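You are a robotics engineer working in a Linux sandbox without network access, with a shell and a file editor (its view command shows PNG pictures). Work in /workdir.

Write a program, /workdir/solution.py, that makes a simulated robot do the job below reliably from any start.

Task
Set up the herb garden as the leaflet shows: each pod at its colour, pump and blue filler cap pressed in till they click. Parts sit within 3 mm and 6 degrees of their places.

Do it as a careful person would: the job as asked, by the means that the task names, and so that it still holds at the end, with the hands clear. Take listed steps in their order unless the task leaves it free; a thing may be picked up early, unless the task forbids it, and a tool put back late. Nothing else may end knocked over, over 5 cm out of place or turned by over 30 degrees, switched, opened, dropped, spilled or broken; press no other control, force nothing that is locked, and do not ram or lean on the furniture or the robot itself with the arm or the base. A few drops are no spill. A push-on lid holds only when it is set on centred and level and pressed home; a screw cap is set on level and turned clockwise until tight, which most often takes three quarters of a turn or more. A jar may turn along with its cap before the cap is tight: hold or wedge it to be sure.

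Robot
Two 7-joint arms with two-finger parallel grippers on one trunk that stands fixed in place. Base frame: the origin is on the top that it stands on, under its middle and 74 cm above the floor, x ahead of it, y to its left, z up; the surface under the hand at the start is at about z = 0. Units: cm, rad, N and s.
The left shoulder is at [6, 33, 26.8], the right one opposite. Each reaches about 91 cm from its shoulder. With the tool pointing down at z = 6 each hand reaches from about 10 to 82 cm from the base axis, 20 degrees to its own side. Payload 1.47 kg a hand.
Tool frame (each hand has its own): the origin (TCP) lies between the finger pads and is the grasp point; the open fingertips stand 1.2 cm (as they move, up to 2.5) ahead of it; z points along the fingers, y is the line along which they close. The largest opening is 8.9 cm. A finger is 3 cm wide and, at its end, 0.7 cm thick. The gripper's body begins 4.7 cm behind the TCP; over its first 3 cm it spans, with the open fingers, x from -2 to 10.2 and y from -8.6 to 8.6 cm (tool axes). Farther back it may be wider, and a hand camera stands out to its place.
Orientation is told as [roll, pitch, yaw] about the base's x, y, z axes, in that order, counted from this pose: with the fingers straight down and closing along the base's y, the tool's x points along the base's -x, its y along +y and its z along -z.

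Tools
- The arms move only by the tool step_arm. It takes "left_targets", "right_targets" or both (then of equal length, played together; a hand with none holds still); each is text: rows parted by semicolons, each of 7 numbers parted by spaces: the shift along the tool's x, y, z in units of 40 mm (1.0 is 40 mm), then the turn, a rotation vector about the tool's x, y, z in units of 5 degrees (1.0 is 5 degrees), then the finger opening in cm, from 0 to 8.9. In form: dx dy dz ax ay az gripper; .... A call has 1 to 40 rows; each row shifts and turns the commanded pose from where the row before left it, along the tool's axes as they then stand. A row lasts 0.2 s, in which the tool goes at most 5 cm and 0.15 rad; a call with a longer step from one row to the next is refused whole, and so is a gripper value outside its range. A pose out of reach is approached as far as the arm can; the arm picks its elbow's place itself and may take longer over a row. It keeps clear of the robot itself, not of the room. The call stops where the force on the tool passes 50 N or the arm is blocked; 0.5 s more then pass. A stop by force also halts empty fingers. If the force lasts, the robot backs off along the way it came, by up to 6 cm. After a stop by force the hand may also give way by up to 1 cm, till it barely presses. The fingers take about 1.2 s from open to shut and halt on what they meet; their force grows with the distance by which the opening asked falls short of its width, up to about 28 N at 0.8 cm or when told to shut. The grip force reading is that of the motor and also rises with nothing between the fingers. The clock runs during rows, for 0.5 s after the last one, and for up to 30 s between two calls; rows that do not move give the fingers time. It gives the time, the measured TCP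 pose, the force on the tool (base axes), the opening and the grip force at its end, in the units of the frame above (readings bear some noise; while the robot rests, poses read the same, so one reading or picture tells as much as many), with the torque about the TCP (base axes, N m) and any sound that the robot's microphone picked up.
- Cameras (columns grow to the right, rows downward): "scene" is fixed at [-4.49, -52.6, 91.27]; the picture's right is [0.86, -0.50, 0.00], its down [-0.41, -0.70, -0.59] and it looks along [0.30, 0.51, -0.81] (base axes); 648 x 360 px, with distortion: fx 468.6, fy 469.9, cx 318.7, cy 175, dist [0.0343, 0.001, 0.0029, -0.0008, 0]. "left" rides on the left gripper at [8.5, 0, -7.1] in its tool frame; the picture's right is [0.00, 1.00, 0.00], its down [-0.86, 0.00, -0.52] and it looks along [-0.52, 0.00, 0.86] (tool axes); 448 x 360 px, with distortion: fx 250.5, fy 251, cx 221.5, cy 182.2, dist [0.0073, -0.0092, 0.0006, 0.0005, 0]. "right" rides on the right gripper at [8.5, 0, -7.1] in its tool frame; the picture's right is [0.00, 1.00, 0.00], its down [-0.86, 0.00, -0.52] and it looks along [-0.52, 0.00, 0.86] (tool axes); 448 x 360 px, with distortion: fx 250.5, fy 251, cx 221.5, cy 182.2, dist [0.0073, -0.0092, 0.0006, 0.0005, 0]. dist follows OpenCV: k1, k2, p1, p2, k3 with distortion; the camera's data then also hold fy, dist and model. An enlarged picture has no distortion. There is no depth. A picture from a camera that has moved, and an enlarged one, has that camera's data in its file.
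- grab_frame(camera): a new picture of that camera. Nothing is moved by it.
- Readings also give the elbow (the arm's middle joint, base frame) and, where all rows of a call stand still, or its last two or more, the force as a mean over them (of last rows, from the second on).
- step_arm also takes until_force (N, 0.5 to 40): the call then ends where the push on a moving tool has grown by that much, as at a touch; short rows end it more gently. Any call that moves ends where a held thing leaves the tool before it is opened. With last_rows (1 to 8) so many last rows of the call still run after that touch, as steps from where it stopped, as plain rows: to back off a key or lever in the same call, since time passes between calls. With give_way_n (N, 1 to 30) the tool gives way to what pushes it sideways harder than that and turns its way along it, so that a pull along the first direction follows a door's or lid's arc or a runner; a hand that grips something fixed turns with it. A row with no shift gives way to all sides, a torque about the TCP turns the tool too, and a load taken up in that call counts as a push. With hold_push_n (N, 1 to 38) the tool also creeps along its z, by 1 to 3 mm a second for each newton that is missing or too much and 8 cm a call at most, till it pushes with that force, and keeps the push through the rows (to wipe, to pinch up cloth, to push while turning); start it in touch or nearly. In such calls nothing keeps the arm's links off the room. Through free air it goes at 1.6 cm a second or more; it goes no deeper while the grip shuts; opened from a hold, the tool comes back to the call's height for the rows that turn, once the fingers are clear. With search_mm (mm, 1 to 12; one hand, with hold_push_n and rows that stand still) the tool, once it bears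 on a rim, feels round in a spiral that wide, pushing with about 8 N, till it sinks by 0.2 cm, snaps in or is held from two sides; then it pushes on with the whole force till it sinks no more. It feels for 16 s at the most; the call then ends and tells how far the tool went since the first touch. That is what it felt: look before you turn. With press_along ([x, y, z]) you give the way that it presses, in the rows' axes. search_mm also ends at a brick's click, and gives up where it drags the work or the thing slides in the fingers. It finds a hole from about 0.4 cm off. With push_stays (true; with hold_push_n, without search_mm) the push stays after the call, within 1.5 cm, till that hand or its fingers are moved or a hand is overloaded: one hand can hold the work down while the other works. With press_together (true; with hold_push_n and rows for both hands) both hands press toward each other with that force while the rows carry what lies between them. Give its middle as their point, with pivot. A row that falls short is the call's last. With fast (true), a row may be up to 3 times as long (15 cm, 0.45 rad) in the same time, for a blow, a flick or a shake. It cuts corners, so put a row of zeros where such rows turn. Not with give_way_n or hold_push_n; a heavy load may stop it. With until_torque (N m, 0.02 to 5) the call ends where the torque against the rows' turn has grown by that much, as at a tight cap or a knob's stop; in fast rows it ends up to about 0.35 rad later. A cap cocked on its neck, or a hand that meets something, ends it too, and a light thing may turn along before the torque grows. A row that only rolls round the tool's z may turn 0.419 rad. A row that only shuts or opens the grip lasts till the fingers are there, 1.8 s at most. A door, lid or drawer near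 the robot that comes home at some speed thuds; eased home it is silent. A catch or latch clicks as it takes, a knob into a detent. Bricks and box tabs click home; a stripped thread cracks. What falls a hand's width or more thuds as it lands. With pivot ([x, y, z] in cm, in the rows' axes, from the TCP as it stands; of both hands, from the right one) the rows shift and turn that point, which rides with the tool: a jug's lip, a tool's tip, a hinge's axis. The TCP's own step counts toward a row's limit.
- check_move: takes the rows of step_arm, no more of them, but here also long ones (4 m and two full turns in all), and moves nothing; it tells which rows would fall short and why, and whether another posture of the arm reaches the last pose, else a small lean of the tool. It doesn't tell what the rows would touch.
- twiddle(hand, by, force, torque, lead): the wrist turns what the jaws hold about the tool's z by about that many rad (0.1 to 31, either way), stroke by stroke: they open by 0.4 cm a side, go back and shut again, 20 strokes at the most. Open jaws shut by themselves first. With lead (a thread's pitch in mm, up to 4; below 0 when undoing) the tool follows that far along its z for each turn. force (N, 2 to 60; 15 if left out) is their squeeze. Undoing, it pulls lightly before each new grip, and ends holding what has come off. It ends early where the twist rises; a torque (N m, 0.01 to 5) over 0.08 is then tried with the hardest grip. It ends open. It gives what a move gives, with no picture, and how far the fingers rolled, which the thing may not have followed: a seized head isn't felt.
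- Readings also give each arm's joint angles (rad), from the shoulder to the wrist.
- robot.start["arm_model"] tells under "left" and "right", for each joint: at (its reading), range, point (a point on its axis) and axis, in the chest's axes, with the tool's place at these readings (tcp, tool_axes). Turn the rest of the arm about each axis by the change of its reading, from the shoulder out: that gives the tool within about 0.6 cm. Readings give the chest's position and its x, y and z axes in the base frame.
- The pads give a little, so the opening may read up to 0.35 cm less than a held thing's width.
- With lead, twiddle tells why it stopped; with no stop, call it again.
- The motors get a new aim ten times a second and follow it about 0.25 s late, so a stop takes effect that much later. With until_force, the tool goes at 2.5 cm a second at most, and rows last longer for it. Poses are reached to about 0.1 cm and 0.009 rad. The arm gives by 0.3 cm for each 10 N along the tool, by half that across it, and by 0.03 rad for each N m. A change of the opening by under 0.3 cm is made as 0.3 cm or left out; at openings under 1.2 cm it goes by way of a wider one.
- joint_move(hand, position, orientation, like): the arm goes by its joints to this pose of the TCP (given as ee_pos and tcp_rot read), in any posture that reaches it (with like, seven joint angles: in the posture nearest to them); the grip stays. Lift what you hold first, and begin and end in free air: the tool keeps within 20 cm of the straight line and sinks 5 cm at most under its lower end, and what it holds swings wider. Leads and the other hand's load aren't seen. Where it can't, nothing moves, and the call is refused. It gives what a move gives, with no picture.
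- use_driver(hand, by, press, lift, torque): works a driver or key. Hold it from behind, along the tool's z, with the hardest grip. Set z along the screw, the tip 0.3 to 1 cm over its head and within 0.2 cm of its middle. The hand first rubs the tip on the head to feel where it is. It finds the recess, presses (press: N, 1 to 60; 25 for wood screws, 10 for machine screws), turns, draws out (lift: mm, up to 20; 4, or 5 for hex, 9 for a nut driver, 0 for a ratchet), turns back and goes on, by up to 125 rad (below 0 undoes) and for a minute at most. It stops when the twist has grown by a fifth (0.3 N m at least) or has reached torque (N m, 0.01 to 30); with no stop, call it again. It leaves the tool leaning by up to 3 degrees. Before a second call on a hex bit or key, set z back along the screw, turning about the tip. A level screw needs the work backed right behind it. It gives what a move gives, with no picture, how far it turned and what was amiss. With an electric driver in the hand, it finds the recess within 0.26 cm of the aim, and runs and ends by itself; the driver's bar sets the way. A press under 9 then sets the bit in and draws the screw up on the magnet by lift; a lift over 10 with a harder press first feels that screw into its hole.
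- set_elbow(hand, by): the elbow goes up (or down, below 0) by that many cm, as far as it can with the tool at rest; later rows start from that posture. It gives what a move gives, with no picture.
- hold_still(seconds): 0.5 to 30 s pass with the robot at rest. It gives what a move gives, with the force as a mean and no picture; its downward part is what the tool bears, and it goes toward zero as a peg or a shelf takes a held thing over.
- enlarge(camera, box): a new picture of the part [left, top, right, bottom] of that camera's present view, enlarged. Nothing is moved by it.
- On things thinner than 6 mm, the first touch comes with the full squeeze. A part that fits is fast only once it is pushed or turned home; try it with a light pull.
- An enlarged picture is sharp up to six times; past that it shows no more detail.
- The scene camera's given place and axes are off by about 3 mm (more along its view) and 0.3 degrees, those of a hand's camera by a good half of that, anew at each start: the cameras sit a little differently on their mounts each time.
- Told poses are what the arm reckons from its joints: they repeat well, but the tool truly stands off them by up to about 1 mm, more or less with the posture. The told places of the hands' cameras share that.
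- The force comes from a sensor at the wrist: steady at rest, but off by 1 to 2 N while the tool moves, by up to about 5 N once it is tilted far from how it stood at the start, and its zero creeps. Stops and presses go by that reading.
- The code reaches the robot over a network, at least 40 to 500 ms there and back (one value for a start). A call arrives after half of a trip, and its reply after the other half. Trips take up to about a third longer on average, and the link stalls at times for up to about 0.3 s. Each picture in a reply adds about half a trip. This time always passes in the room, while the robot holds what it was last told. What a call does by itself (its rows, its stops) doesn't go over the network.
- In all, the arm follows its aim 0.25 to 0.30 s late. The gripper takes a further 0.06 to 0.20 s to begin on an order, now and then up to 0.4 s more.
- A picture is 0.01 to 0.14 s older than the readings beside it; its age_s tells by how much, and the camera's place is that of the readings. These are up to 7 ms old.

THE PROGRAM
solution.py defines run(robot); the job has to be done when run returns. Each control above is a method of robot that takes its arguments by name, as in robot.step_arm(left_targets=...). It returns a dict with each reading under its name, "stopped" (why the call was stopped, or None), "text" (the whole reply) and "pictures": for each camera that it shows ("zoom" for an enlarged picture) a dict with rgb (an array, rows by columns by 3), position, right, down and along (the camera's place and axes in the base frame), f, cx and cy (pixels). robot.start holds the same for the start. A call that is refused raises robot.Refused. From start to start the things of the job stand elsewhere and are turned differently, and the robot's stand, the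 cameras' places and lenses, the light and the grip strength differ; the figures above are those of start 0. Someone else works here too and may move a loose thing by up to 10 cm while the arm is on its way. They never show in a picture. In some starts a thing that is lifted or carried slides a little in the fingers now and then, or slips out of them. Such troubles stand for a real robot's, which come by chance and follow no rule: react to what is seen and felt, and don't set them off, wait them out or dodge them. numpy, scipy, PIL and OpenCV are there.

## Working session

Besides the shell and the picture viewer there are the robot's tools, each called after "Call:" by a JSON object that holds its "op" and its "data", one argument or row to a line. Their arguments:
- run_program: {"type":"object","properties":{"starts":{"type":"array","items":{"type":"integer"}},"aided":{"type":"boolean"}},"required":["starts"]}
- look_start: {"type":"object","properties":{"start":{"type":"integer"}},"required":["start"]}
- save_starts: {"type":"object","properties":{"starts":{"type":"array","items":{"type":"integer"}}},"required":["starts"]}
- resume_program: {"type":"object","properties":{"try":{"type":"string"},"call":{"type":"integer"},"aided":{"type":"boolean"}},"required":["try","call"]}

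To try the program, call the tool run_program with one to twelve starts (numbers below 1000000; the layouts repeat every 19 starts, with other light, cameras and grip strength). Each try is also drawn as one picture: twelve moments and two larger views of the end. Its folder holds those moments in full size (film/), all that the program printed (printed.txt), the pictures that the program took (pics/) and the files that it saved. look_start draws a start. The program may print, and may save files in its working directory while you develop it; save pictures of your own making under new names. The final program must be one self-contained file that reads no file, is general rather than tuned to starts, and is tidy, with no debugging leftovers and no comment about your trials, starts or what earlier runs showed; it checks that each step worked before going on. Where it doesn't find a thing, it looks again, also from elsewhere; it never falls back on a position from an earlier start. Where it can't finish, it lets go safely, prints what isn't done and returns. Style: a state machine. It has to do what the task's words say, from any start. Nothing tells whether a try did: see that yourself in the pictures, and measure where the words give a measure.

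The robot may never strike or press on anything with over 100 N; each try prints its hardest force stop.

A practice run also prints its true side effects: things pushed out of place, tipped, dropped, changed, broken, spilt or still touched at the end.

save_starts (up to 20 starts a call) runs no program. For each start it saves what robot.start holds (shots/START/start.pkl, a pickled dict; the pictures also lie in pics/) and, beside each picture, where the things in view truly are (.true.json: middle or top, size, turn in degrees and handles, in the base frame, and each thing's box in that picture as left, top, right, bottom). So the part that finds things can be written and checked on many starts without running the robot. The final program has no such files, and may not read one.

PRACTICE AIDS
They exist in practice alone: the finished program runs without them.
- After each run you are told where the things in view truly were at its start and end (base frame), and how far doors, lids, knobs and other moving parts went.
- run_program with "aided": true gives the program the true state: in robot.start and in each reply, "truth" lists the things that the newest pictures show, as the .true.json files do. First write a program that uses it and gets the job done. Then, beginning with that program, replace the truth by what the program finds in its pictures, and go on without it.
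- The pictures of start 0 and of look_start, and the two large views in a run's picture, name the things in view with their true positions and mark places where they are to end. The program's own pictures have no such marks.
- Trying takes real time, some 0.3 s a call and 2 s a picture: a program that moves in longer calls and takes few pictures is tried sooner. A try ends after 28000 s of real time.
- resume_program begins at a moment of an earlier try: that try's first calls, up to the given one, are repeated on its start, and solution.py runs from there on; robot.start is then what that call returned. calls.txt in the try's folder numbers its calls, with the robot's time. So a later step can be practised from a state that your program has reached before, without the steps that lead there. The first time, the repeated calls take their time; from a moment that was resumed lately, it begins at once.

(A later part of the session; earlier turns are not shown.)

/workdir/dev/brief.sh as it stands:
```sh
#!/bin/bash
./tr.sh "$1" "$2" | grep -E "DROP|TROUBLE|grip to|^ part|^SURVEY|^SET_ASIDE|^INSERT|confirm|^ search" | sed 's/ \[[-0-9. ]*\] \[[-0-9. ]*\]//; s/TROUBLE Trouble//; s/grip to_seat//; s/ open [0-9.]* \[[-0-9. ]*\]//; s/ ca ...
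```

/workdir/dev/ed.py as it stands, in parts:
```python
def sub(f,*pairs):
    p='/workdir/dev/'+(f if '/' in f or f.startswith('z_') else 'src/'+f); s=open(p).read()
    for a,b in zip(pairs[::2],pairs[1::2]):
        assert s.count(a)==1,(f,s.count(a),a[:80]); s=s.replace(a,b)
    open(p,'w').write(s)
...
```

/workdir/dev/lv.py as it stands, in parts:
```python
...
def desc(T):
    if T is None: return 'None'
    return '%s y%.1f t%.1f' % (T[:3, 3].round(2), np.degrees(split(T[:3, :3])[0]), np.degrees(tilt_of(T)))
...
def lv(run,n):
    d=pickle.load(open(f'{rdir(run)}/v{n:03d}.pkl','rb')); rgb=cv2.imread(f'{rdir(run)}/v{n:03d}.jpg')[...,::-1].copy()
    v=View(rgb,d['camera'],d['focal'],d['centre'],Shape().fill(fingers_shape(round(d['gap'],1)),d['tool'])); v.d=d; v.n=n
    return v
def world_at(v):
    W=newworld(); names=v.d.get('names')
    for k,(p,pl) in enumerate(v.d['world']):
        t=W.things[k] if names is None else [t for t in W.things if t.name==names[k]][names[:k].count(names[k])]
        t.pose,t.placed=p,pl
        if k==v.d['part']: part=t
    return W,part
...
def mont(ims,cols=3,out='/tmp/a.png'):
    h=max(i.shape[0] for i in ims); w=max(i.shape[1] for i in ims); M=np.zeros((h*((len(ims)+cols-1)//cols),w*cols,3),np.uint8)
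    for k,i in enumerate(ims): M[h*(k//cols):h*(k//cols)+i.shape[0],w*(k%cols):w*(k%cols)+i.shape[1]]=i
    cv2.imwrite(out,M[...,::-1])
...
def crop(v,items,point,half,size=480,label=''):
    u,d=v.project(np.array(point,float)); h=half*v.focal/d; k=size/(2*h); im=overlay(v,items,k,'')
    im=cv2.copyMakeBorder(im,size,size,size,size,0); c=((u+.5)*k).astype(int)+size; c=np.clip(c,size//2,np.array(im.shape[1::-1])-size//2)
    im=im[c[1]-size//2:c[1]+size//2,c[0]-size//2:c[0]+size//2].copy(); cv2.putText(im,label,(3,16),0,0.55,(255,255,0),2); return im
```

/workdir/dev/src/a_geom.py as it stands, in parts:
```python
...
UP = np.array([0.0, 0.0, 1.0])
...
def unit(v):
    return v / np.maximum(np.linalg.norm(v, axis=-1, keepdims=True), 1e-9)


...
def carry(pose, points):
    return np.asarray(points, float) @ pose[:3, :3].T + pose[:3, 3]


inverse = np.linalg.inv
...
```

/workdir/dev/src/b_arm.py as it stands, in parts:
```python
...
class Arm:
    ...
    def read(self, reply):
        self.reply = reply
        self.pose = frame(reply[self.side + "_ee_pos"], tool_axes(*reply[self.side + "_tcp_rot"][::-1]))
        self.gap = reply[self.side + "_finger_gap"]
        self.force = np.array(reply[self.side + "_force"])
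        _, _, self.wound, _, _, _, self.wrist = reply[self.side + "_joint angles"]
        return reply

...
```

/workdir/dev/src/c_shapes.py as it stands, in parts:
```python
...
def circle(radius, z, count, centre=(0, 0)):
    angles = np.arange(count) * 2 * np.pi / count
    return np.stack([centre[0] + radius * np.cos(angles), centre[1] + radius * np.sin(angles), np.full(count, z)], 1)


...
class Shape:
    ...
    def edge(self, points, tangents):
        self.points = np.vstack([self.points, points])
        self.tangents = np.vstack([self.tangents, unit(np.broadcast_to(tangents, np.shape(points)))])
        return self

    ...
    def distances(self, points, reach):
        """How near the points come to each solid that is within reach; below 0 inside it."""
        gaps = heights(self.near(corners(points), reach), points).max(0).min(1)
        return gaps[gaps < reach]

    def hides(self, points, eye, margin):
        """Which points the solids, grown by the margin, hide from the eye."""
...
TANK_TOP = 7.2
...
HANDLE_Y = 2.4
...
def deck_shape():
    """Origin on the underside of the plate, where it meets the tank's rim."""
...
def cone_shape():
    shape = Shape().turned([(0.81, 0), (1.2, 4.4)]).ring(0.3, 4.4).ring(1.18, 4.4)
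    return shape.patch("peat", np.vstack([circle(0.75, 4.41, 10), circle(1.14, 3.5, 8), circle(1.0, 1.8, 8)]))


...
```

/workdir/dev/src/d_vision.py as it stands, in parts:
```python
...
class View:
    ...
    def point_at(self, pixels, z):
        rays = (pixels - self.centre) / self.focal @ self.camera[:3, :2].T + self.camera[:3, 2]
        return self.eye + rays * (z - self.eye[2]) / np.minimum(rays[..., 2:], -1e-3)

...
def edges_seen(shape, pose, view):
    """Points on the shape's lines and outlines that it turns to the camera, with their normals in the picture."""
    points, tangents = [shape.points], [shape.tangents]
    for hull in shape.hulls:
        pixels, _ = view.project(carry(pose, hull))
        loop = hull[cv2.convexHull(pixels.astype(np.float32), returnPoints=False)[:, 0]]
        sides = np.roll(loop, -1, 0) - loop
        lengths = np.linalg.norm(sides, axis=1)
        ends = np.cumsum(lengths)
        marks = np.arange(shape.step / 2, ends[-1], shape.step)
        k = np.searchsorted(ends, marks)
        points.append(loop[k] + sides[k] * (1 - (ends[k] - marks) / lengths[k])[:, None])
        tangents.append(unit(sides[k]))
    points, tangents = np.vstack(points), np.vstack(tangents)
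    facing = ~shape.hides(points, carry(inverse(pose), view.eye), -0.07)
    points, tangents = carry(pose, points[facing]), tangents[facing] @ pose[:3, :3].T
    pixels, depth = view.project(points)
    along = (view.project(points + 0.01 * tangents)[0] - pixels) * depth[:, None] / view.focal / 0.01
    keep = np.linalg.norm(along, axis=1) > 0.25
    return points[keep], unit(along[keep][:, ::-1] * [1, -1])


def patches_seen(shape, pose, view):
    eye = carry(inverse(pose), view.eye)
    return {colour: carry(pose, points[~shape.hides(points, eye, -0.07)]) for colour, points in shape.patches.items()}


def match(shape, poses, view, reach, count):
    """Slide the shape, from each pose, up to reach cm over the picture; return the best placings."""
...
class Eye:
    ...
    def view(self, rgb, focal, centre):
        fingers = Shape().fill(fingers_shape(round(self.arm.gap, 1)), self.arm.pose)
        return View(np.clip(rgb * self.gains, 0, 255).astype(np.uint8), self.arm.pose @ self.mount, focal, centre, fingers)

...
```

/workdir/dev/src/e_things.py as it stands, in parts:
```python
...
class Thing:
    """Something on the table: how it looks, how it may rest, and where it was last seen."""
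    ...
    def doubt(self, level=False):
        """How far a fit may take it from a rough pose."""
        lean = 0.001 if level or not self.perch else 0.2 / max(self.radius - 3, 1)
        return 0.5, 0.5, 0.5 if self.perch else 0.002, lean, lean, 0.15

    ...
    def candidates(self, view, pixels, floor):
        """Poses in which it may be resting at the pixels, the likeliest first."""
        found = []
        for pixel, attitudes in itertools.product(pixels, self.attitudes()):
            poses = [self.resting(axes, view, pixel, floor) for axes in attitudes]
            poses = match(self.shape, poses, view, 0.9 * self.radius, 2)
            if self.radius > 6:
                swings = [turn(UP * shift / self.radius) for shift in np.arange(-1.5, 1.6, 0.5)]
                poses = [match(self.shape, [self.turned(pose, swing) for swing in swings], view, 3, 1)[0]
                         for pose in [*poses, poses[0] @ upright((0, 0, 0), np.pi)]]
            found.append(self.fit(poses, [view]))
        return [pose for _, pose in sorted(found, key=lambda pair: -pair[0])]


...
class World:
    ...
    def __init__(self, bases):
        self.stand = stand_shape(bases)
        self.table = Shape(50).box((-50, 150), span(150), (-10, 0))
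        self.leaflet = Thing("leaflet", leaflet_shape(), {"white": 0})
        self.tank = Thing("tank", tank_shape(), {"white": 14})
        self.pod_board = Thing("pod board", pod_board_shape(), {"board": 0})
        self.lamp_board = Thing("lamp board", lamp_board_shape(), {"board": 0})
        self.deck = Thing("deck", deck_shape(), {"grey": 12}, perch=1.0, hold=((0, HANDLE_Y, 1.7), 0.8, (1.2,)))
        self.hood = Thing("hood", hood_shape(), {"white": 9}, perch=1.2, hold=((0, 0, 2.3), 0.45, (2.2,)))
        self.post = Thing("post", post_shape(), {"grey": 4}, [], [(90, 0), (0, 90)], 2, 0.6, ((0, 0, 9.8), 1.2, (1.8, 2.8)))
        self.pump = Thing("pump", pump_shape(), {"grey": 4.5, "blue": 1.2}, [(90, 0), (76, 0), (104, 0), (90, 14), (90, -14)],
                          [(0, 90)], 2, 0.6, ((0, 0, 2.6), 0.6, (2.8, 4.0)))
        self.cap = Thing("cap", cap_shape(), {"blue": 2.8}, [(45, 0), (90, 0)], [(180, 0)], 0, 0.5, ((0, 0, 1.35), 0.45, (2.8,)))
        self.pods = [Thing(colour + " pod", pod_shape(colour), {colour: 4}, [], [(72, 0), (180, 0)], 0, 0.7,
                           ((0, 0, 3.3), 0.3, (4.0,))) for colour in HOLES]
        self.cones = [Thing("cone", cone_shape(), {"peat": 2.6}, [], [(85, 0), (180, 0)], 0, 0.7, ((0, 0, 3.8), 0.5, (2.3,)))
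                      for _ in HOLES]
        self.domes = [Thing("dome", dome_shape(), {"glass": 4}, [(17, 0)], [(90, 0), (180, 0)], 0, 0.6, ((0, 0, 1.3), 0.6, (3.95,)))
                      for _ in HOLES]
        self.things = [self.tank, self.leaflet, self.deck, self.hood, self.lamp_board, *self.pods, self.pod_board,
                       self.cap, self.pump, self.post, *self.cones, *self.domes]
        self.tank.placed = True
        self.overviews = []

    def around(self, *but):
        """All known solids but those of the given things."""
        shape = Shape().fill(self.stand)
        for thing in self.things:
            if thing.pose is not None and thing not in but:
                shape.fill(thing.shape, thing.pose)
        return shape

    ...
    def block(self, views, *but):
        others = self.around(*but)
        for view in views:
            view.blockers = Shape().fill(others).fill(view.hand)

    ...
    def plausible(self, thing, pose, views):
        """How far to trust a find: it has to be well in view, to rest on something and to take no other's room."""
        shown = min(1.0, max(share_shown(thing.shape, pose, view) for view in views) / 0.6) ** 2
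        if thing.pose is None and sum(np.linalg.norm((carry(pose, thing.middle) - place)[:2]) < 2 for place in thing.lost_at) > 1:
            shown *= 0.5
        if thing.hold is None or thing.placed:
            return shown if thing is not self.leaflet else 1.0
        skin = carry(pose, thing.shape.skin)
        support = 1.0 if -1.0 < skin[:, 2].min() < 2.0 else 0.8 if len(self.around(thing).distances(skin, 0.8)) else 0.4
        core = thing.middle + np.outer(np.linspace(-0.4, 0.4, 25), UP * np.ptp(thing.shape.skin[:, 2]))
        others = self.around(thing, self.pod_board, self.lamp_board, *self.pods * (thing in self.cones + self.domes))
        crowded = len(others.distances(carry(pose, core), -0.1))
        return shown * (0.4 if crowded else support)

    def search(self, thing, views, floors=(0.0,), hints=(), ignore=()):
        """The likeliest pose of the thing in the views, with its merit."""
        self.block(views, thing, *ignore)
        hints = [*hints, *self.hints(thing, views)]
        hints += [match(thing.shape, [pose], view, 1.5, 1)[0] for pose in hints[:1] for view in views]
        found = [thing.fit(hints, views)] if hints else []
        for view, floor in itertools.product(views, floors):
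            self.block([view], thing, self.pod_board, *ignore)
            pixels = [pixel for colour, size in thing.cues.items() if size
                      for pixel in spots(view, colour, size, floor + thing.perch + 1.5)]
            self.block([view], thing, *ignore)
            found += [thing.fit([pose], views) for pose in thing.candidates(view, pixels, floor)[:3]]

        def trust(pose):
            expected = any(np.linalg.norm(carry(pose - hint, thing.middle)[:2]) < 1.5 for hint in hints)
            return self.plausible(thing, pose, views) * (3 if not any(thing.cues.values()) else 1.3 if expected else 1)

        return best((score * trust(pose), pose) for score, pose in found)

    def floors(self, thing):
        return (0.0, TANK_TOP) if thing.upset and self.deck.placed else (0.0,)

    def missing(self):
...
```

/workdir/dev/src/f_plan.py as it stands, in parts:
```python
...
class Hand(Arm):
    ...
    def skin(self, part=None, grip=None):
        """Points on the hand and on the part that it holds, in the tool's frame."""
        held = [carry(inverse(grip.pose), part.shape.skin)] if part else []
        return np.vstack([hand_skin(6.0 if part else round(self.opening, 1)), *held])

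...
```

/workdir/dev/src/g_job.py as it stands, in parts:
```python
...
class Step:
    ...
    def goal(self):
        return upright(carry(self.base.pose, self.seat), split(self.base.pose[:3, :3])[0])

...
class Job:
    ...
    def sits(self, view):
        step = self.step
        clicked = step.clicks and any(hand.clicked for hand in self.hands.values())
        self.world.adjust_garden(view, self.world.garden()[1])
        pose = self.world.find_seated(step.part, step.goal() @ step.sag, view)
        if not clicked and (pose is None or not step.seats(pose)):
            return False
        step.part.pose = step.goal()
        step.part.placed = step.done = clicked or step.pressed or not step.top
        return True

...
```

View /tmp/a.png

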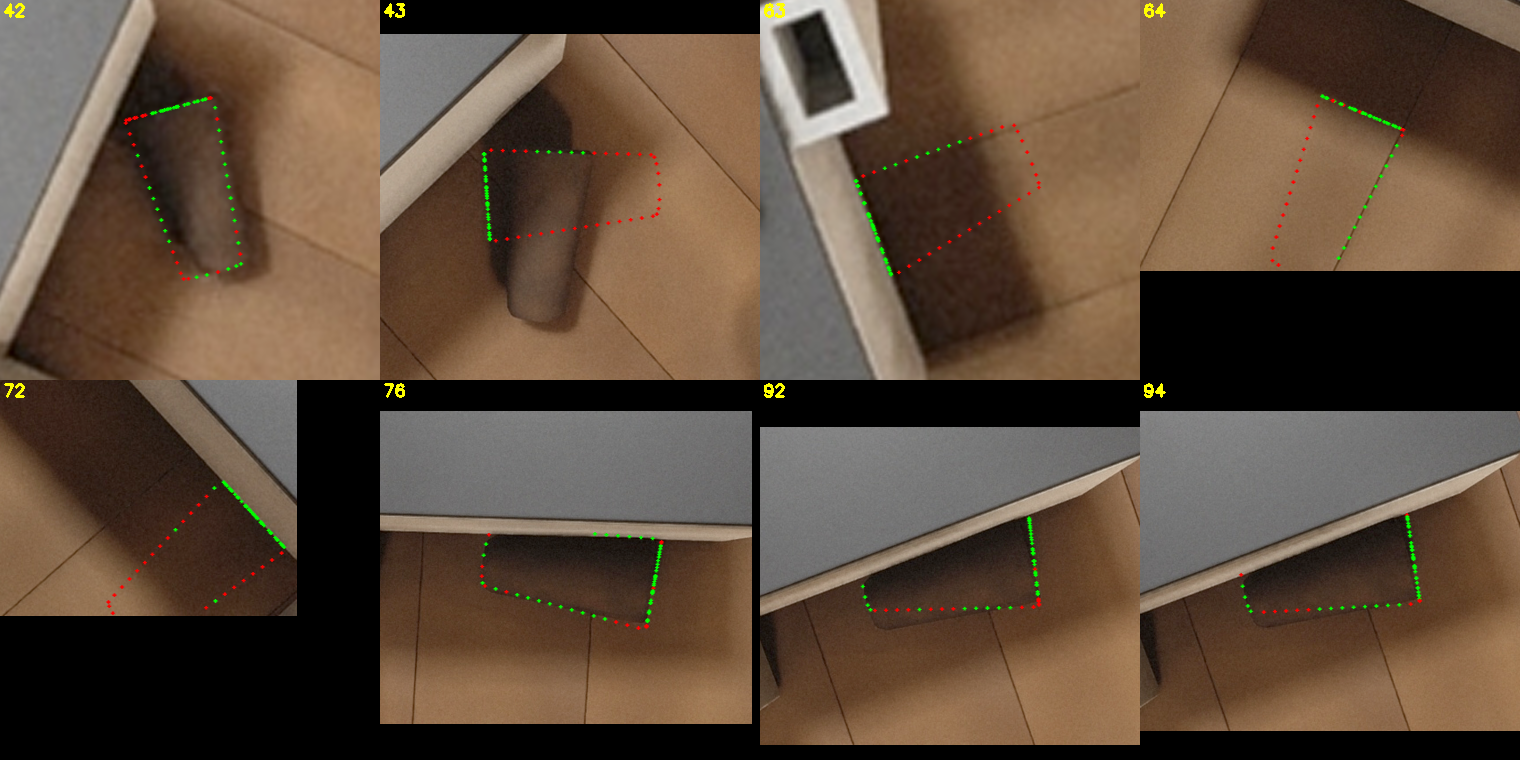

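```bash
cd /workdir/dev; sed -n 1,135p src/c_shapes.py
```

```text
# ---------------------------------------------------------------- shapes of the things

MOST_PLANES = 14


def span(half, middle=0.0):
    return middle - half, middle + half


def grid(xs, ys, zs):
    return np.stack(np.meshgrid(xs, ys, zs, indexing="ij"), 3).reshape(-1, 3).astype(float)


def spaced(a, b, step):
    count = max(int(np.linalg.norm(np.subtract(b, a)) / step), 2)
    return np.linspace(a, b, 2 * count + 1)[1::2]


def circle(radius, z, count, centre=(0, 0)):
    angles = np.arange(count) * 2 * np.pi / count
    return np.stack([centre[0] + radius * np.cos(angles), centre[1] + radius * np.sin(angles), np.full(count, z)], 1)


def corners(points):
    return grid(*zip(points.min(0), points.max(0)))


def heights(planes, points):
    """How far the points are outside the solids' faces: an array of faces by solids by points."""
    faces = planes.transpose(1, 0, 2).reshape(-1, 4).astype(np.float32)
    return (faces[:, :3] @ points.T.astype(np.float32) + faces[:, 3:]).reshape(MOST_PLANES, len(planes), len(points))


class Shape:
    """A thing as convex solids, with the edges, the colours and the ribs that a camera sees on it."""

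    def __init__(self, step=0.3, clear=False):
        self.step, self.clear = step, clear
        self.planes = np.zeros((0, MOST_PLANES, 4))
        self.skin = np.zeros((0, 3))
        self.hulls = []
        self.points, self.tangents = np.zeros((0, 3)), np.zeros((0, 3))
        self.patches, self.ribs = {}, None

    def solid(self, planes, skin, hull):
        padding = np.tile(planes[-1], (MOST_PLANES - len(planes), 1))
        self.planes = np.concatenate([self.planes, [np.vstack([planes, padding])]])
        self.skin = np.vstack([self.skin, skin])
        if hull is not None:
            self.hulls.append(hull)
        return self

    def box(self, xs, ys, zs, bevel=0.0, outline=True):
        low, high = np.array([xs, ys, zs], float).T
        planes = np.vstack([np.c_[np.eye(3), -high], np.c_[-np.eye(3), low]])
        counts = np.ceil((high - low) / (2.5 * self.step)).astype(int) + 1
        points = grid(*map(np.linspace, low, high, counts))
        skin = points[(np.isclose(points, low) | np.isclose(points, high)).any(1)]
        signs = np.array(list(itertools.product((-1, 1), repeat=3)))
        ball = unit(np.array([p for p in itertools.product((0, 1), repeat=3) if any(p)], float))
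        hull = (low + high) / 2 + signs[:, None] * ((high - low) / 2 - bevel + bevel * ball)
        return self.solid(planes, skin, hull.reshape(-1, 3) if outline else None)

    def turned(self, profile, centre=(0, 0), outline=True):
        """A convex solid of revolution through the (radius, z) pairs of the profile."""
        radii, heights = np.array(profile, float).T
        slope = (radii[-1] - radii[0]) / (heights[-1] - heights[0]) if len(profile) == 2 else 0.0
        foot = radii[0] if len(profile) == 2 else radii.max()
        sides = circle(1, -slope, MOST_PLANES - 2)
        offsets = slope * heights[0] - 0.97 * foot - sides[:, :2] @ centre
        planes = np.vstack([np.c_[sides, offsets], [0, 0, 1, -heights[-1]], [0, 0, -1, heights[0]]])
        skin = [circle(np.interp(z, heights, radii), z, 16, centre) for z in np.linspace(heights[0], heights[-1], 4)]
        hull = np.vstack([circle(r, z, 36, centre) for r, z in profile])
        return self.solid(planes, np.vstack(skin), hull if outline else None)

    def edge(self, points, tangents):
        self.points = np.vstack([self.points, points])
        self.tangents = np.vstack([self.tangents, unit(np.broadcast_to(tangents, np.shape(points)))])
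        return self

    def line(self, a, b, step=None):
        return self.edge(spaced(a, b, step or self.step), np.subtract(b, a))

    def rectangle(self, xs, ys, z, step=None):
        corners = [(xs[0], ys[0], z), (xs[1], ys[0], z), (xs[1], ys[1], z), (xs[0], ys[1], z)]
        for a, b in zip(corners, corners[1:] + corners[:1]):
            self.line(a, b, step)
        return self

    def ring(self, radius, z, centre=(0, 0), step=None):
        count = max(int(2 * np.pi * radius / (step or self.step)), 8)
        return self.edge(circle(radius, z, count, centre), np.cross(UP, circle(1, 0, count)))

    def patch(self, colour, points):
        self.patches[colour] = np.vstack([self.patches.get(colour, np.zeros((0, 3))), points])
        return self

    def fill(self, other, pose=np.eye(4)):
        """Take in the solids of another shape."""
        self.planes = np.concatenate([self.planes, other.planes @ inverse(pose)])
        return self

    def add(self, other, pose=np.eye(4)):
        self.fill(other, pose)
        self.skin = np.vstack([self.skin, carry(pose, other.skin)])
        self.hulls += [carry(pose, hull) for hull in other.hulls]
        self.edge(carry(pose, other.points), other.tangents @ pose[:3, :3].T)
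        for colour, points in other.patches.items():
            self.patch(colour, carry(pose, points))
        return self

    def near(self, points, reach):
        """The solids that may come within reach of what the points enclose."""
        return self.planes[heights(self.planes, points).min(2).max(0) < reach]

    def distances(self, points, reach):
        """How near the points come to each solid that is within reach; below 0 inside it."""
        gaps = heights(self.near(corners(points), reach), points).max(0).min(1)
        return gaps[gaps < reach]

    def hides(self, points, eye, margin):
        """Which points the solids, grown by the margin, hide from the eye."""
        if self.clear or not len(self.planes) or not len(points):
            return np.zeros(len(points), bool)
        if len(points) > 2000:
            return np.concatenate([self.hides(half, eye, margin) for half in np.array_split(points, 2)])
        planes = self.near(np.vstack([corners(points), eye]), margin) if len(self.planes) > 8 else self.planes
        start = heights(planes, points) - margin
        slope = heights(planes, eye[None]) - margin - start
        crossing = -start / np.where(slope == 0, 1e-9, slope)
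        enters = np.where(slope < 0, crossing, 0).max(0, initial=0)
        leaves = np.where(slope >= 0, crossing, 1).min(0, initial=1)
        return (enters < leaves).any(0)
```

```bash
cd /workdir/dev; cp -r src /tmp/src_025; cat /tmp/s1.py /tmp/s2.py /tmp/p2.py
```

```text
exec(open('/workdir/dev/lv.py').read())
import re
stat={}
for r in sorted(sum((glob.glob('/workdir/runs/'+g) for g in sys.argv[1].split()),[])):
    run=r.split('/')[-1]
    for n in re.findall(r'seated v(\d+) ',open(r+'/log.txt').read()):
        v=lv(run,int(n)); W,p=world_at(v); p.upset=True; an=W.garden()[1]; a=an.pose; seat=p.pose; W.adjust_garden(v,an); seat=an.pose@inverse(a)@seat; W.block([v],p)
        pose = refine(p.shape, seat, [v], (0.2, 0.2, 0.05, 0.02, 0.02, 0.05)); m=p.merit(pose,[v]); e=rate(p.shape,pose,[v])[0]
        rival, q = p.fit(p.alternatives(shifted(seat, 0.5 * UP)), [v]); k=p.name.split()[-1]
        if m<.33 or m/rival<.88: print(run,n,k,'e%.2f %.2f %.2f'%(e,m,m/rival),carry(inverse(seat)@q,p.middle)-p.middle,'t%.0f'%np.degrees(tilt_of(q)))
        stat.setdefault(k,[]).append([e,m,m/rival])
for k,a in stat.items(): print(k,len(a),np.median(a,0),np.min(a,0))
exec(open('/workdir/dev/lv.py').read())
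import re
stat={}
for r in sorted(sum((glob.glob('/workdir/runs/'+g) for g in sys.argv[1].split()),[])):
    run=r.split('/')[-1]
    for n,ok in re.findall(r'confirm v(\d+) [a-z ]+ (True|False)',open(r+'/log.txt').read()):
        if len(sys.argv)>2 and not re.search("confirm v%s %s"%(n,sys.argv[2]),open(r+"/log.txt").read()): continue
        n=int(n); V=[lv(run,n-1),lv(run,n)]; W,p=world_at(V[0]); p.upset=True; t0=time.time()
        sc,pose=W.search(p,V[:1],W.floors(p),[p.pose]); W.settle(p,pose,V[:1]); t1=np.degrees(tilt_of(p.pose)); rr=W.confirm(p,V); t2=np.degrees(tilt_of(p.pose))
        m=[p.merit(p.pose,[v]) for v in V]; k=p.name.split()[-1]
        if not rr or ok=='False' or (max(t1,t2)>3 and k!='pump') or abs(t1-t2)>6 or sc<.4 or m[1]<.35 or m[1]<.65*m[0]: print(run[1:3],run[9:],n,k,ok,rr,'%.2f'%sc,np.array(m),'t%.0f t%.0f'%(t1,t2),flush=True)
        stat.setdefault(k,[]).append([sc,*m,time.time()-t0])
for k,a in stat.items(): print(k,len(a),np.median(a,0),np.min(a,0))
exec(open('/workdir/dev/jb.py').read())
rng=np.random.default_rng(int(sys.argv[1]))
if sys.argv[1]=='0': J=loadjob(jobs('021_start44')[-2]); t0=time.time(); print(chain(J),time.time()-t0)
files=sum((jobs(r) for r in ('021_start43','021_start50','018_start2','018_start23','018_start26')),[]); stat=collections.Counter()
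for k in range(int(sys.argv[2])):
    while True:
        f=files[rng.integers(len(files))]; J=loadjob(f)
        if J.step and J.step.part.pose is not None and J.step.part.name.split()[-1] in sys.argv[3:]: break
    p=J.step.part; W=J.world; around=W.around(p); a,b=p.centre(),J.step.goal()[:3,3]
    while True:
        xy=a+rng.uniform()*(b-a)+rng.normal(0,4,3); rests=p.falls+[r for r in p.rests if abs(r[2,2])<.01] or p.rests; axes=turn(UP*rng.uniform(0,7))@rests[rng.integers(len(rests))]
        pose=frame([*xy[:2],0]-axes@p.middle*[1,1,0]-UP*(p.shape.skin@axes[2]).min(),axes)
        for z in (0,.6,.8,7.6,None):
            if z is not None and not len(around.distances(carry(shifted(pose,UP*(z+.03)),p.shape.skin),0)): break
        if z==.6 and W.deck.placed: continue
        if z is not None and (z==0 or len(around.distances(np.array([[*xy[:2],z-.1]]),0))): break
    p.pose=shifted(pose,UP*z); d=desc(p.pose); t0=time.time(); P=p.pose; c=chain(J); stat[p.name.split()[-1],c[-1] in('NONE','LOOP')]+=1
    if c[-1] in('NONE','LOOP') or len(c)>2: print(f.split('runs/')[1],p.name,d,c,'%.0fs'%(time.time()-t0),flush=True); pickle.dump((f,P),open('/tmp/case_%s_%d.pkl'%(sys.argv[1],k),'wb'))
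print(stat)
```

```bash
cd /workdir/dev; cat > /tmp/e.py <<'E'
exec(open('/workdir/dev/ed.py').read())
sub('c_shapes.py',
'''        self.points, self.tangents = np.zeros((0, 3)), np.zeros((0, 3))
''','''        self.points, self.tangents, self.on_ring = np.zeros((0, 3)), np.zeros((0, 3)), np.zeros(0, bool)
''',
'''    def edge(self, points, tangents):
        self.points = np.vstack([self.points, points])
''','''    def edge(self, points, tangents, on_ring=False):
        self.points, self.on_ring = np.vstack([self.points, points]), np.append(self.on_ring, np.full(len(points), on_ring))
''','np.cross(UP, circle(1, 0, count)))','np.cross(UP, circle(1, 0, count)), on_ring=True)',
'np.vstack([circle(0.75, 4.41, 10), circle(1.14, 3.5, 8), circle(1.0, 1.8, 8)])','np.vstack([circle(0.75, 4.41, 8), circle(1.14, 3.5, 8), circle(1.0, 2.0, 8), circle(0.88, 0.6, 8)])')
sub('d_vision.py','''    facing = ~shape.hides(points, carry(inverse(pose), view.eye), -0.07)
''','''    facing = ~shape.hides(points, eye, -0.07)
''','''    points, tangents = [shape.points], [shape.tangents]
''','''    eye = carry(inverse(pose), view.eye)
    edge_on = shape.on_ring & (np.abs(unit(eye - shape.points)[:, 2]) < 0.3)
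    points, tangents = [shape.points[~edge_on]], [shape.tangents[~edge_on]]
''')
sub('e_things.py',
'''        support = 1.0 if -1.0 < skin[:, 2].min() < 2.0 else 0.8 if len(self.around(thing).distances(skin, 0.8)) else 0.4
''','''        foot = np.array([[*carry(pose, thing.middle)[:2], carry(pose, thing.shape.skin)[:, 2].min()]])
        support = 1.0 if -1.0 < foot[0, 2] < 2.0 else 0.8 if len(self.around(thing).distances(foot, 0.45 * thing.radius)) else 0.4
''','''        skin = carry(pose, thing.shape.skin)
''','',
'''        return (0.0, TANK_TOP) if thing.upset and self.deck.placed else (0.0,)
''','''        """The heights, beyond its usual perch, at which to look for a thing."""
        return (-thing.perch, 0.1, TANK_TOP) if thing.upset else (0.0,)
''',
'''            self.block([view], thing, *ignore)
            found +=''','''            if floor > 2 and not thing.placed:
                pixels = [pixel for pixel in pixels if len(self.around(thing).distances(view.point_at(pixel, floor)[None], thing.radius))]
            self.block([view], thing, *ignore)
            found +=''',
'''self.deck = Thing("deck", deck_shape(), {"grey": 12}, perch=1.0, hold=((0, HANDLE_Y, 1.7), 0.8, (1.2,)))''',
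'''leaning = np.vstack([circle(20, 0, 8), circle(42, 0, 4)])[:, :2]
        self.deck = Thing("deck", deck_shape(), {"grey": 12}, [], leaning, 1, 1.0, ((0, HANDLE_Y, 1.7), 0.8, (1.2,)))''',
'''{"white": 9}, perch=1.2, hold=((0, 0, 2.3), 0.45, (2.2,)))''','''{"white": 9}, [], leaning, 1, 1.2, ((0, 0, 2.3), 0.45, (2.2,)))''',
'''[], [(90, 0), (0, 90)], 2, 0.6, ((0, 0, 9.8), 1.2, (1.8, 2.8)))''','''[], [(90, 0), (0, 90), (55, 0), (0, 55), (20, 0), (0, 20)], 2, 0.6,
                          ((0, 0, 9.8), 1.2, (1.8, 2.8)))''',
'''        lean = 0.001 if level or not self.perch else 0.2 / max(self.radius - 3, 1)
''','''        lean = 0.001 if level or not self.perch else max(0.2 / max(self.radius - 3, 1), 0.1 * self.upset)
''')
E
python /tmp/e.py; OMP_NUM_THREADS=1 python /tmp/c4.py; ./brief.sh 025_start62 "deck on" | cut -c1-900
```

```text
42 true m0.20 e0.30 c0.87 al0.45 sh1.00 pl1.00 w0.57 b35 | found 0.32 m0.35 e0.49 c0.84 al0.34 sh1.00 pl1.00 w0.60 b35 [-0.2  0.1  1.5] 7
43 true m0.37 e0.55 c0.89 al0.45 sh1.00 pl1.00 w0.60 b35 | found 0.27 m0.27 e0.37 c0.92 al0.39 sh1.00 pl1.00 w0.56 b25 [1.  1.3 2.8] 87
44 true m0.48 e0.66 c0.89 al0.35 sh0.88 pl1.00 w0.57 b28 | found 0.44 m0.48 e0.65 c0.89 al0.35 sh0.88 pl1.00 w0.57 b28 [ 0.1 -0.   0.1] 1
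63 true m0.39 e0.51 c0.87 al0.26 sh1.00 pl1.00 w0.52 b26 | found 0.37 m0.40 e0.52 c0.82 al0.21 sh1.00 pl1.00 w0.55 b25 [ 0.4 -0.4  1.7] 1
64 true m0.00 e0.00 c0.00 al0.00 sh0.00 pl0.00 w0.00 b0 | found 0.28 m0.30 e0.56 c0.67 al0.51 sh1.00 pl1.00 w0.67 b28 [-17.    0.3   1.9] 162
65 true m0.00 e0.00 c0.00 al0.00 sh0.00 pl0.00 w0.00 b0 | found 0.30 m0.33 e0.53 c0.64 al0.28 sh0.79 pl1.00 w0.64 b29 [-15.8   0.3   0.4] 162
72 true m0.00 e0.00 c0.00 al0.00 sh0.00 pl0.00 w0.00 b0 | found 0.21 m0.22 e0.41 c0.74 al0.56 sh1.00 pl1.00 w0.64 b26 [-13.4   0.3   0.7] 169
76 true m0.48 e0.61 c0.81 al0.15 sh0.67 pl1.00 w0.63 b28 | found 0.48 m0.52 e0.62 c0.85 al0.13 sh0.68 pl1.00 w0.63 b27 [-0.1  0.1  1. ] 5
77 true m0.50 e0.66 c0.79 al0.18 sh1.00 pl1.00 w0.49 b27 | found 0.46 m0.49 e0.65 c0.78 al0.19 sh1.00 pl1.00 w0.48 b29 [-0.  -0.1 -0.1] 1
92 true m0.51 e0.70 c0.81 al0.28 sh0.67 pl1.00 w0.64 b29 | found 0.47 m0.50 e0.66 c0.84 al0.25 sh0.67 pl1.00 w0.63 b28 [-0.   0.1  0.9] 4
93 true m0.50 e0.64 c0.84 al0.20 sh0.88 pl1.00 w0.54 b26 | found 0.39 m0.41 e0.56 c0.77 al0.19 sh0.82 pl1.00 w0.53 b24 [ 0.1 -0.   0.2] 1
94 true m0.54 e0.72 c0.81 al0.22 sh0.67 pl1.00 w0.63 b28 | found 0.44 m0.47 e0.64 c0.76 al0.18 sh0.65 pl1.00 w0.65 b27 [-0.1  0.1  0.9] 7
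 search v10 deck 0.89|part [44.44 26.2 1.72] y-93.3 t0.0 TRUE d[ 0.14 0.1 -0.03]|confirm v11 deck True merit 0.39 TRUE d[ 0.11 0.08 -0.04]|part [44.41 26.18 1.71] y-93.2 t0.0 TRUE d[ 0.11 0.08 -0.04]|True pitch 0 lean 0 twist -1.46 w 1.2 cost 0.0|DROP deck [41.6 16.06 17.74] y-94.3 t0.2|!! TROUBLE Slipped the deck slipped out of the fingers|SURVEY left 67|search v12 deck 0.10|search v15 deck 0.09|search v16 deck 0.24|search v17 deck 0.28|search v18 deck 0.16|search v19 deck 0.04|search v20 deck 0.20|search v21 deck 0.22|search v22 deck 0.05|search v22 deck 0.11|!!  it is nowhere to be seen|SURVEY right 142|search v23 deck 0.19|search v26 deck 0.11|search v27 deck 0.23|search v28 deck 0.28|search v29 deck 0.16|search v30 deck 0.05|search v31 deck 0.19|search v32 deck 0.19|search v33 deck 0.06|search v33 deck 0.11|!!  it is nowhere to be seen|SURVEY right 214|search v34 deck 0.18|search v3
```

```bash
cd /workdir/dev; cat > /tmp/e.py <<'E'
exec(open('/workdir/dev/ed.py').read())
sub('e_things.py','match(self.shape, poses, view, 0.9 * self.radius, 2)','match(self.shape, poses, view, 0.9 * self.radius, 4 if self.upset and self.radius < 6 else 2)')
sub('g_job.py','''        step.part.pose = step.goal()
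        step.part.placed''','''        step.part.pose, step.part.upset = step.goal(), False
        step.part.placed''')
E
python /tmp/e.py; cat > /tmp/c5.py <<'E'
exec(open('/workdir/dev/lv.py').read())
ims=[]
for run,ns in eval(sys.argv[1]):
  for n in ns:
    v=lv(run,n); W,p=world_at(v); p.upset=True; p.pose=None; t0=time.time()
    s,P=W.search(p,[v],W.floors(p)); W.block([v],p)
    print(run[-3:],n,p.name,'%.2f'%s,desc(P),'%.0fs'%(time.time()-t0),flush=True)
    if P is not None: ims.append(crop(v,[(p.shape,P)],carry(P,p.middle),p.radius+3,380,str(n)))
mont(ims,4)
E
OMP_NUM_THREADS=1 python /tmp/c5.py "[('025_start62',(12,15,16)),('025_start57',(43,))]"
```

```text
t62 12 deck 0.48 [42.75 16.66  5.  ] y-92.6 t18.0 39s
t62 15 deck 0.52 [42.64 16.78  4.9 ] y-92.5 t17.8 45s
t62 16 deck 0.71 [42.64 16.96  4.86] y-92.6 t17.8 48s
t57 43 cone 0.27 [34.03 -1.16  1.54] y4.4 t3.5 1s
```

View /tmp/a.png

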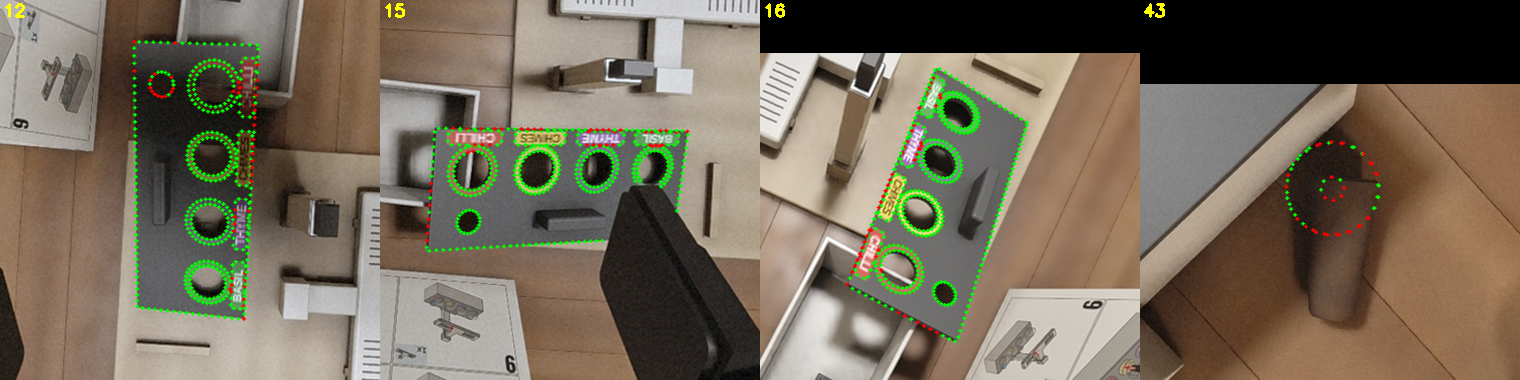

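```bash
cd /workdir/dev; ls; wc -l src/*.py; cat build.sh dev.sh; cat ed.py; diff -r src /tmp/src_025 | head -200
```

```text
base.py
brief.sh
build.sh
dev.sh
drop.txt
e1.py
e2.py
e3.py
e4.py
ed.py
jb.py
lv.py
mont.py
resume.txt
src
tools.py
tr.sh
vt.py
x_common.py
z_dev.py
z_drop.py
z_press.py
z_reach.py
   84 src/a_geom.py
  123 src/b_arm.py
  332 src/c_shapes.py
  311 src/d_vision.py
  354 src/e_things.py
  282 src/f_plan.py
  355 src/g_job.py
 1841 total
#!/bin/bash
# build.sh [dev files...]  : src a..d + given files ; with no args all of src
cd /workdir/dev
if [ $# -eq 0 ]; then cat src/*.py > ../solution.py; else cat "$@" > ../solution.py; fi
python -m py_compile ../solution.py && wc -l ../solution.py
#!/bin/bash
cd /workdir/dev; ./build.sh src/*.py z_dev.py "$@"
def sub(f,*pairs):
    p='/workdir/dev/'+(f if '/' in f or f.startswith('z_') else 'src/'+f); s=open(p).read()
    for a,b in zip(pairs[::2],pairs[1::2]):
        assert s.count(a)==1,(f,s.count(a),a[:80]); s=s.replace(a,b)
    open(p,'w').write(s)
def between(f,a,b,new):
    p='/workdir/dev/src/'+f; s=open(p).read(); i=s.index(a); j=s.index(b,i) if b else len(s)
    open(p,'w').write(s[:i]+new+s[j:])
diff -r src/c_shapes.py /tmp/src_025/c_shapes.py
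44c44
<         self.points, self.tangents, self.on_ring = np.zeros((0, 3)), np.zeros((0, 3)), np.zeros(0, bool)
---
>         self.points, self.tangents = np.zeros((0, 3)), np.zeros((0, 3))
78,79c78,79
<     def edge(self, points, tangents, on_ring=False):
<         self.points, self.on_ring = np.vstack([self.points, points]), np.append(self.on_ring, np.full(len(points), on_ring))
---
>     def edge(self, points, tangents):
>         self.points = np.vstack([self.points, points])
94c94
<         return self.edge(circle(radius, z, count, centre), np.cross(UP, circle(1, 0, count)), on_ring=True)
---
>         return self.edge(circle(radius, z, count, centre), np.cross(UP, circle(1, 0, count)))
218c218
<     return shape.patch("peat", np.vstack([circle(0.75, 4.41, 8), circle(1.14, 3.5, 8), circle(1.0, 2.0, 8), circle(0.88, 0.6, 8)]))
---
>     return shape.patch("peat", np.vstack([circle(0.75, 4.41, 10), circle(1.14, 3.5, 8), circle(1.0, 1.8, 8)]))
diff -r src/d_vision.py /tmp/src_025/d_vision.py
111,113c111
<     eye = carry(inverse(pose), view.eye)
<     edge_on = shape.on_ring & (np.abs(unit(eye - shape.points)[:, 2]) < 0.3)
<     points, tangents = [shape.points[~edge_on]], [shape.tangents[~edge_on]]
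---
>     points, tangents = [shape.points], [shape.tangents]
125c123
<     facing = ~shape.hides(points, eye, -0.07)
---
>     facing = ~shape.hides(points, carry(inverse(pose), view.eye), -0.07)
diff -r src/e_things.py /tmp/src_025/e_things.py
70c70
<         lean = 0.001 if level or not self.perch else max(0.2 / max(self.radius - 3, 1), 0.1 * self.upset)
---
>         lean = 0.001 if level or not self.perch else 0.2 / max(self.radius - 3, 1)
100c100
<             poses = match(self.shape, poses, view, 0.9 * self.radius, 4 if self.upset and self.radius < 6 else 2)
---
>             poses = match(self.shape, poses, view, 0.9 * self.radius, 2)
155,159c155,157
<         leaning = np.vstack([circle(20, 0, 8), circle(42, 0, 4)])[:, :2]
<         self.deck = Thing("deck", deck_shape(), {"grey": 12}, [], leaning, 1, 1.0, ((0, HANDLE_Y, 1.7), 0.8, (1.2,)))
<         self.hood = Thing("hood", hood_shape(), {"white": 9}, [], leaning, 1, 1.2, ((0, 0, 2.3), 0.45, (2.2,)))
<         self.post = Thing("post", post_shape(), {"grey": 4}, [], [(90, 0), (0, 90), (55, 0), (0, 55), (20, 0), (0, 20)], 2, 0.6,
<                           ((0, 0, 9.8), 1.2, (1.8, 2.8)))
---
>         self.deck = Thing("deck", deck_shape(), {"grey": 12}, perch=1.0, hold=((0, HANDLE_Y, 1.7), 0.8, (1.2,)))
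>         self.hood = Thing("hood", hood_shape(), {"white": 9}, perch=1.2, hold=((0, 0, 2.3), 0.45, (2.2,)))
>         self.post = Thing("post", post_shape(), {"grey": 4}, [], [(90, 0), (0, 90)], 2, 0.6, ((0, 0, 9.8), 1.2, (1.8, 2.8)))
213,214c211,212
<         foot = np.array([[*carry(pose, thing.middle)[:2], carry(pose, thing.shape.skin)[:, 2].min()]])
<         support = 1.0 if -1.0 < foot[0, 2] < 2.0 else 0.8 if len(self.around(thing).distances(foot, 0.45 * thing.radius)) else 0.4
---
>         skin = carry(pose, thing.shape.skin)
>         support = 1.0 if -1.0 < skin[:, 2].min() < 2.0 else 0.8 if len(self.around(thing).distances(skin, 0.8)) else 0.4
230,231d227
<             if floor > 2 and not thing.placed:
<                 pixels = [pixel for pixel in pixels if len(self.around(thing).distances(view.point_at(pixel, floor)[None], thing.radius))]
242,243c238
<         """The heights, beyond its usual perch, at which to look for a thing."""
<         return (-thing.perch, 0.1, TANK_TOP) if thing.upset else (0.0,)
---
>         return (0.0, TANK_TOP) if thing.upset and self.deck.placed else (0.0,)
diff -r src/g_job.py /tmp/src_025/g_job.py
276c276
<         step.part.pose, step.part.upset = step.goal(), False
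---
>         step.part.pose = step.goal()
```

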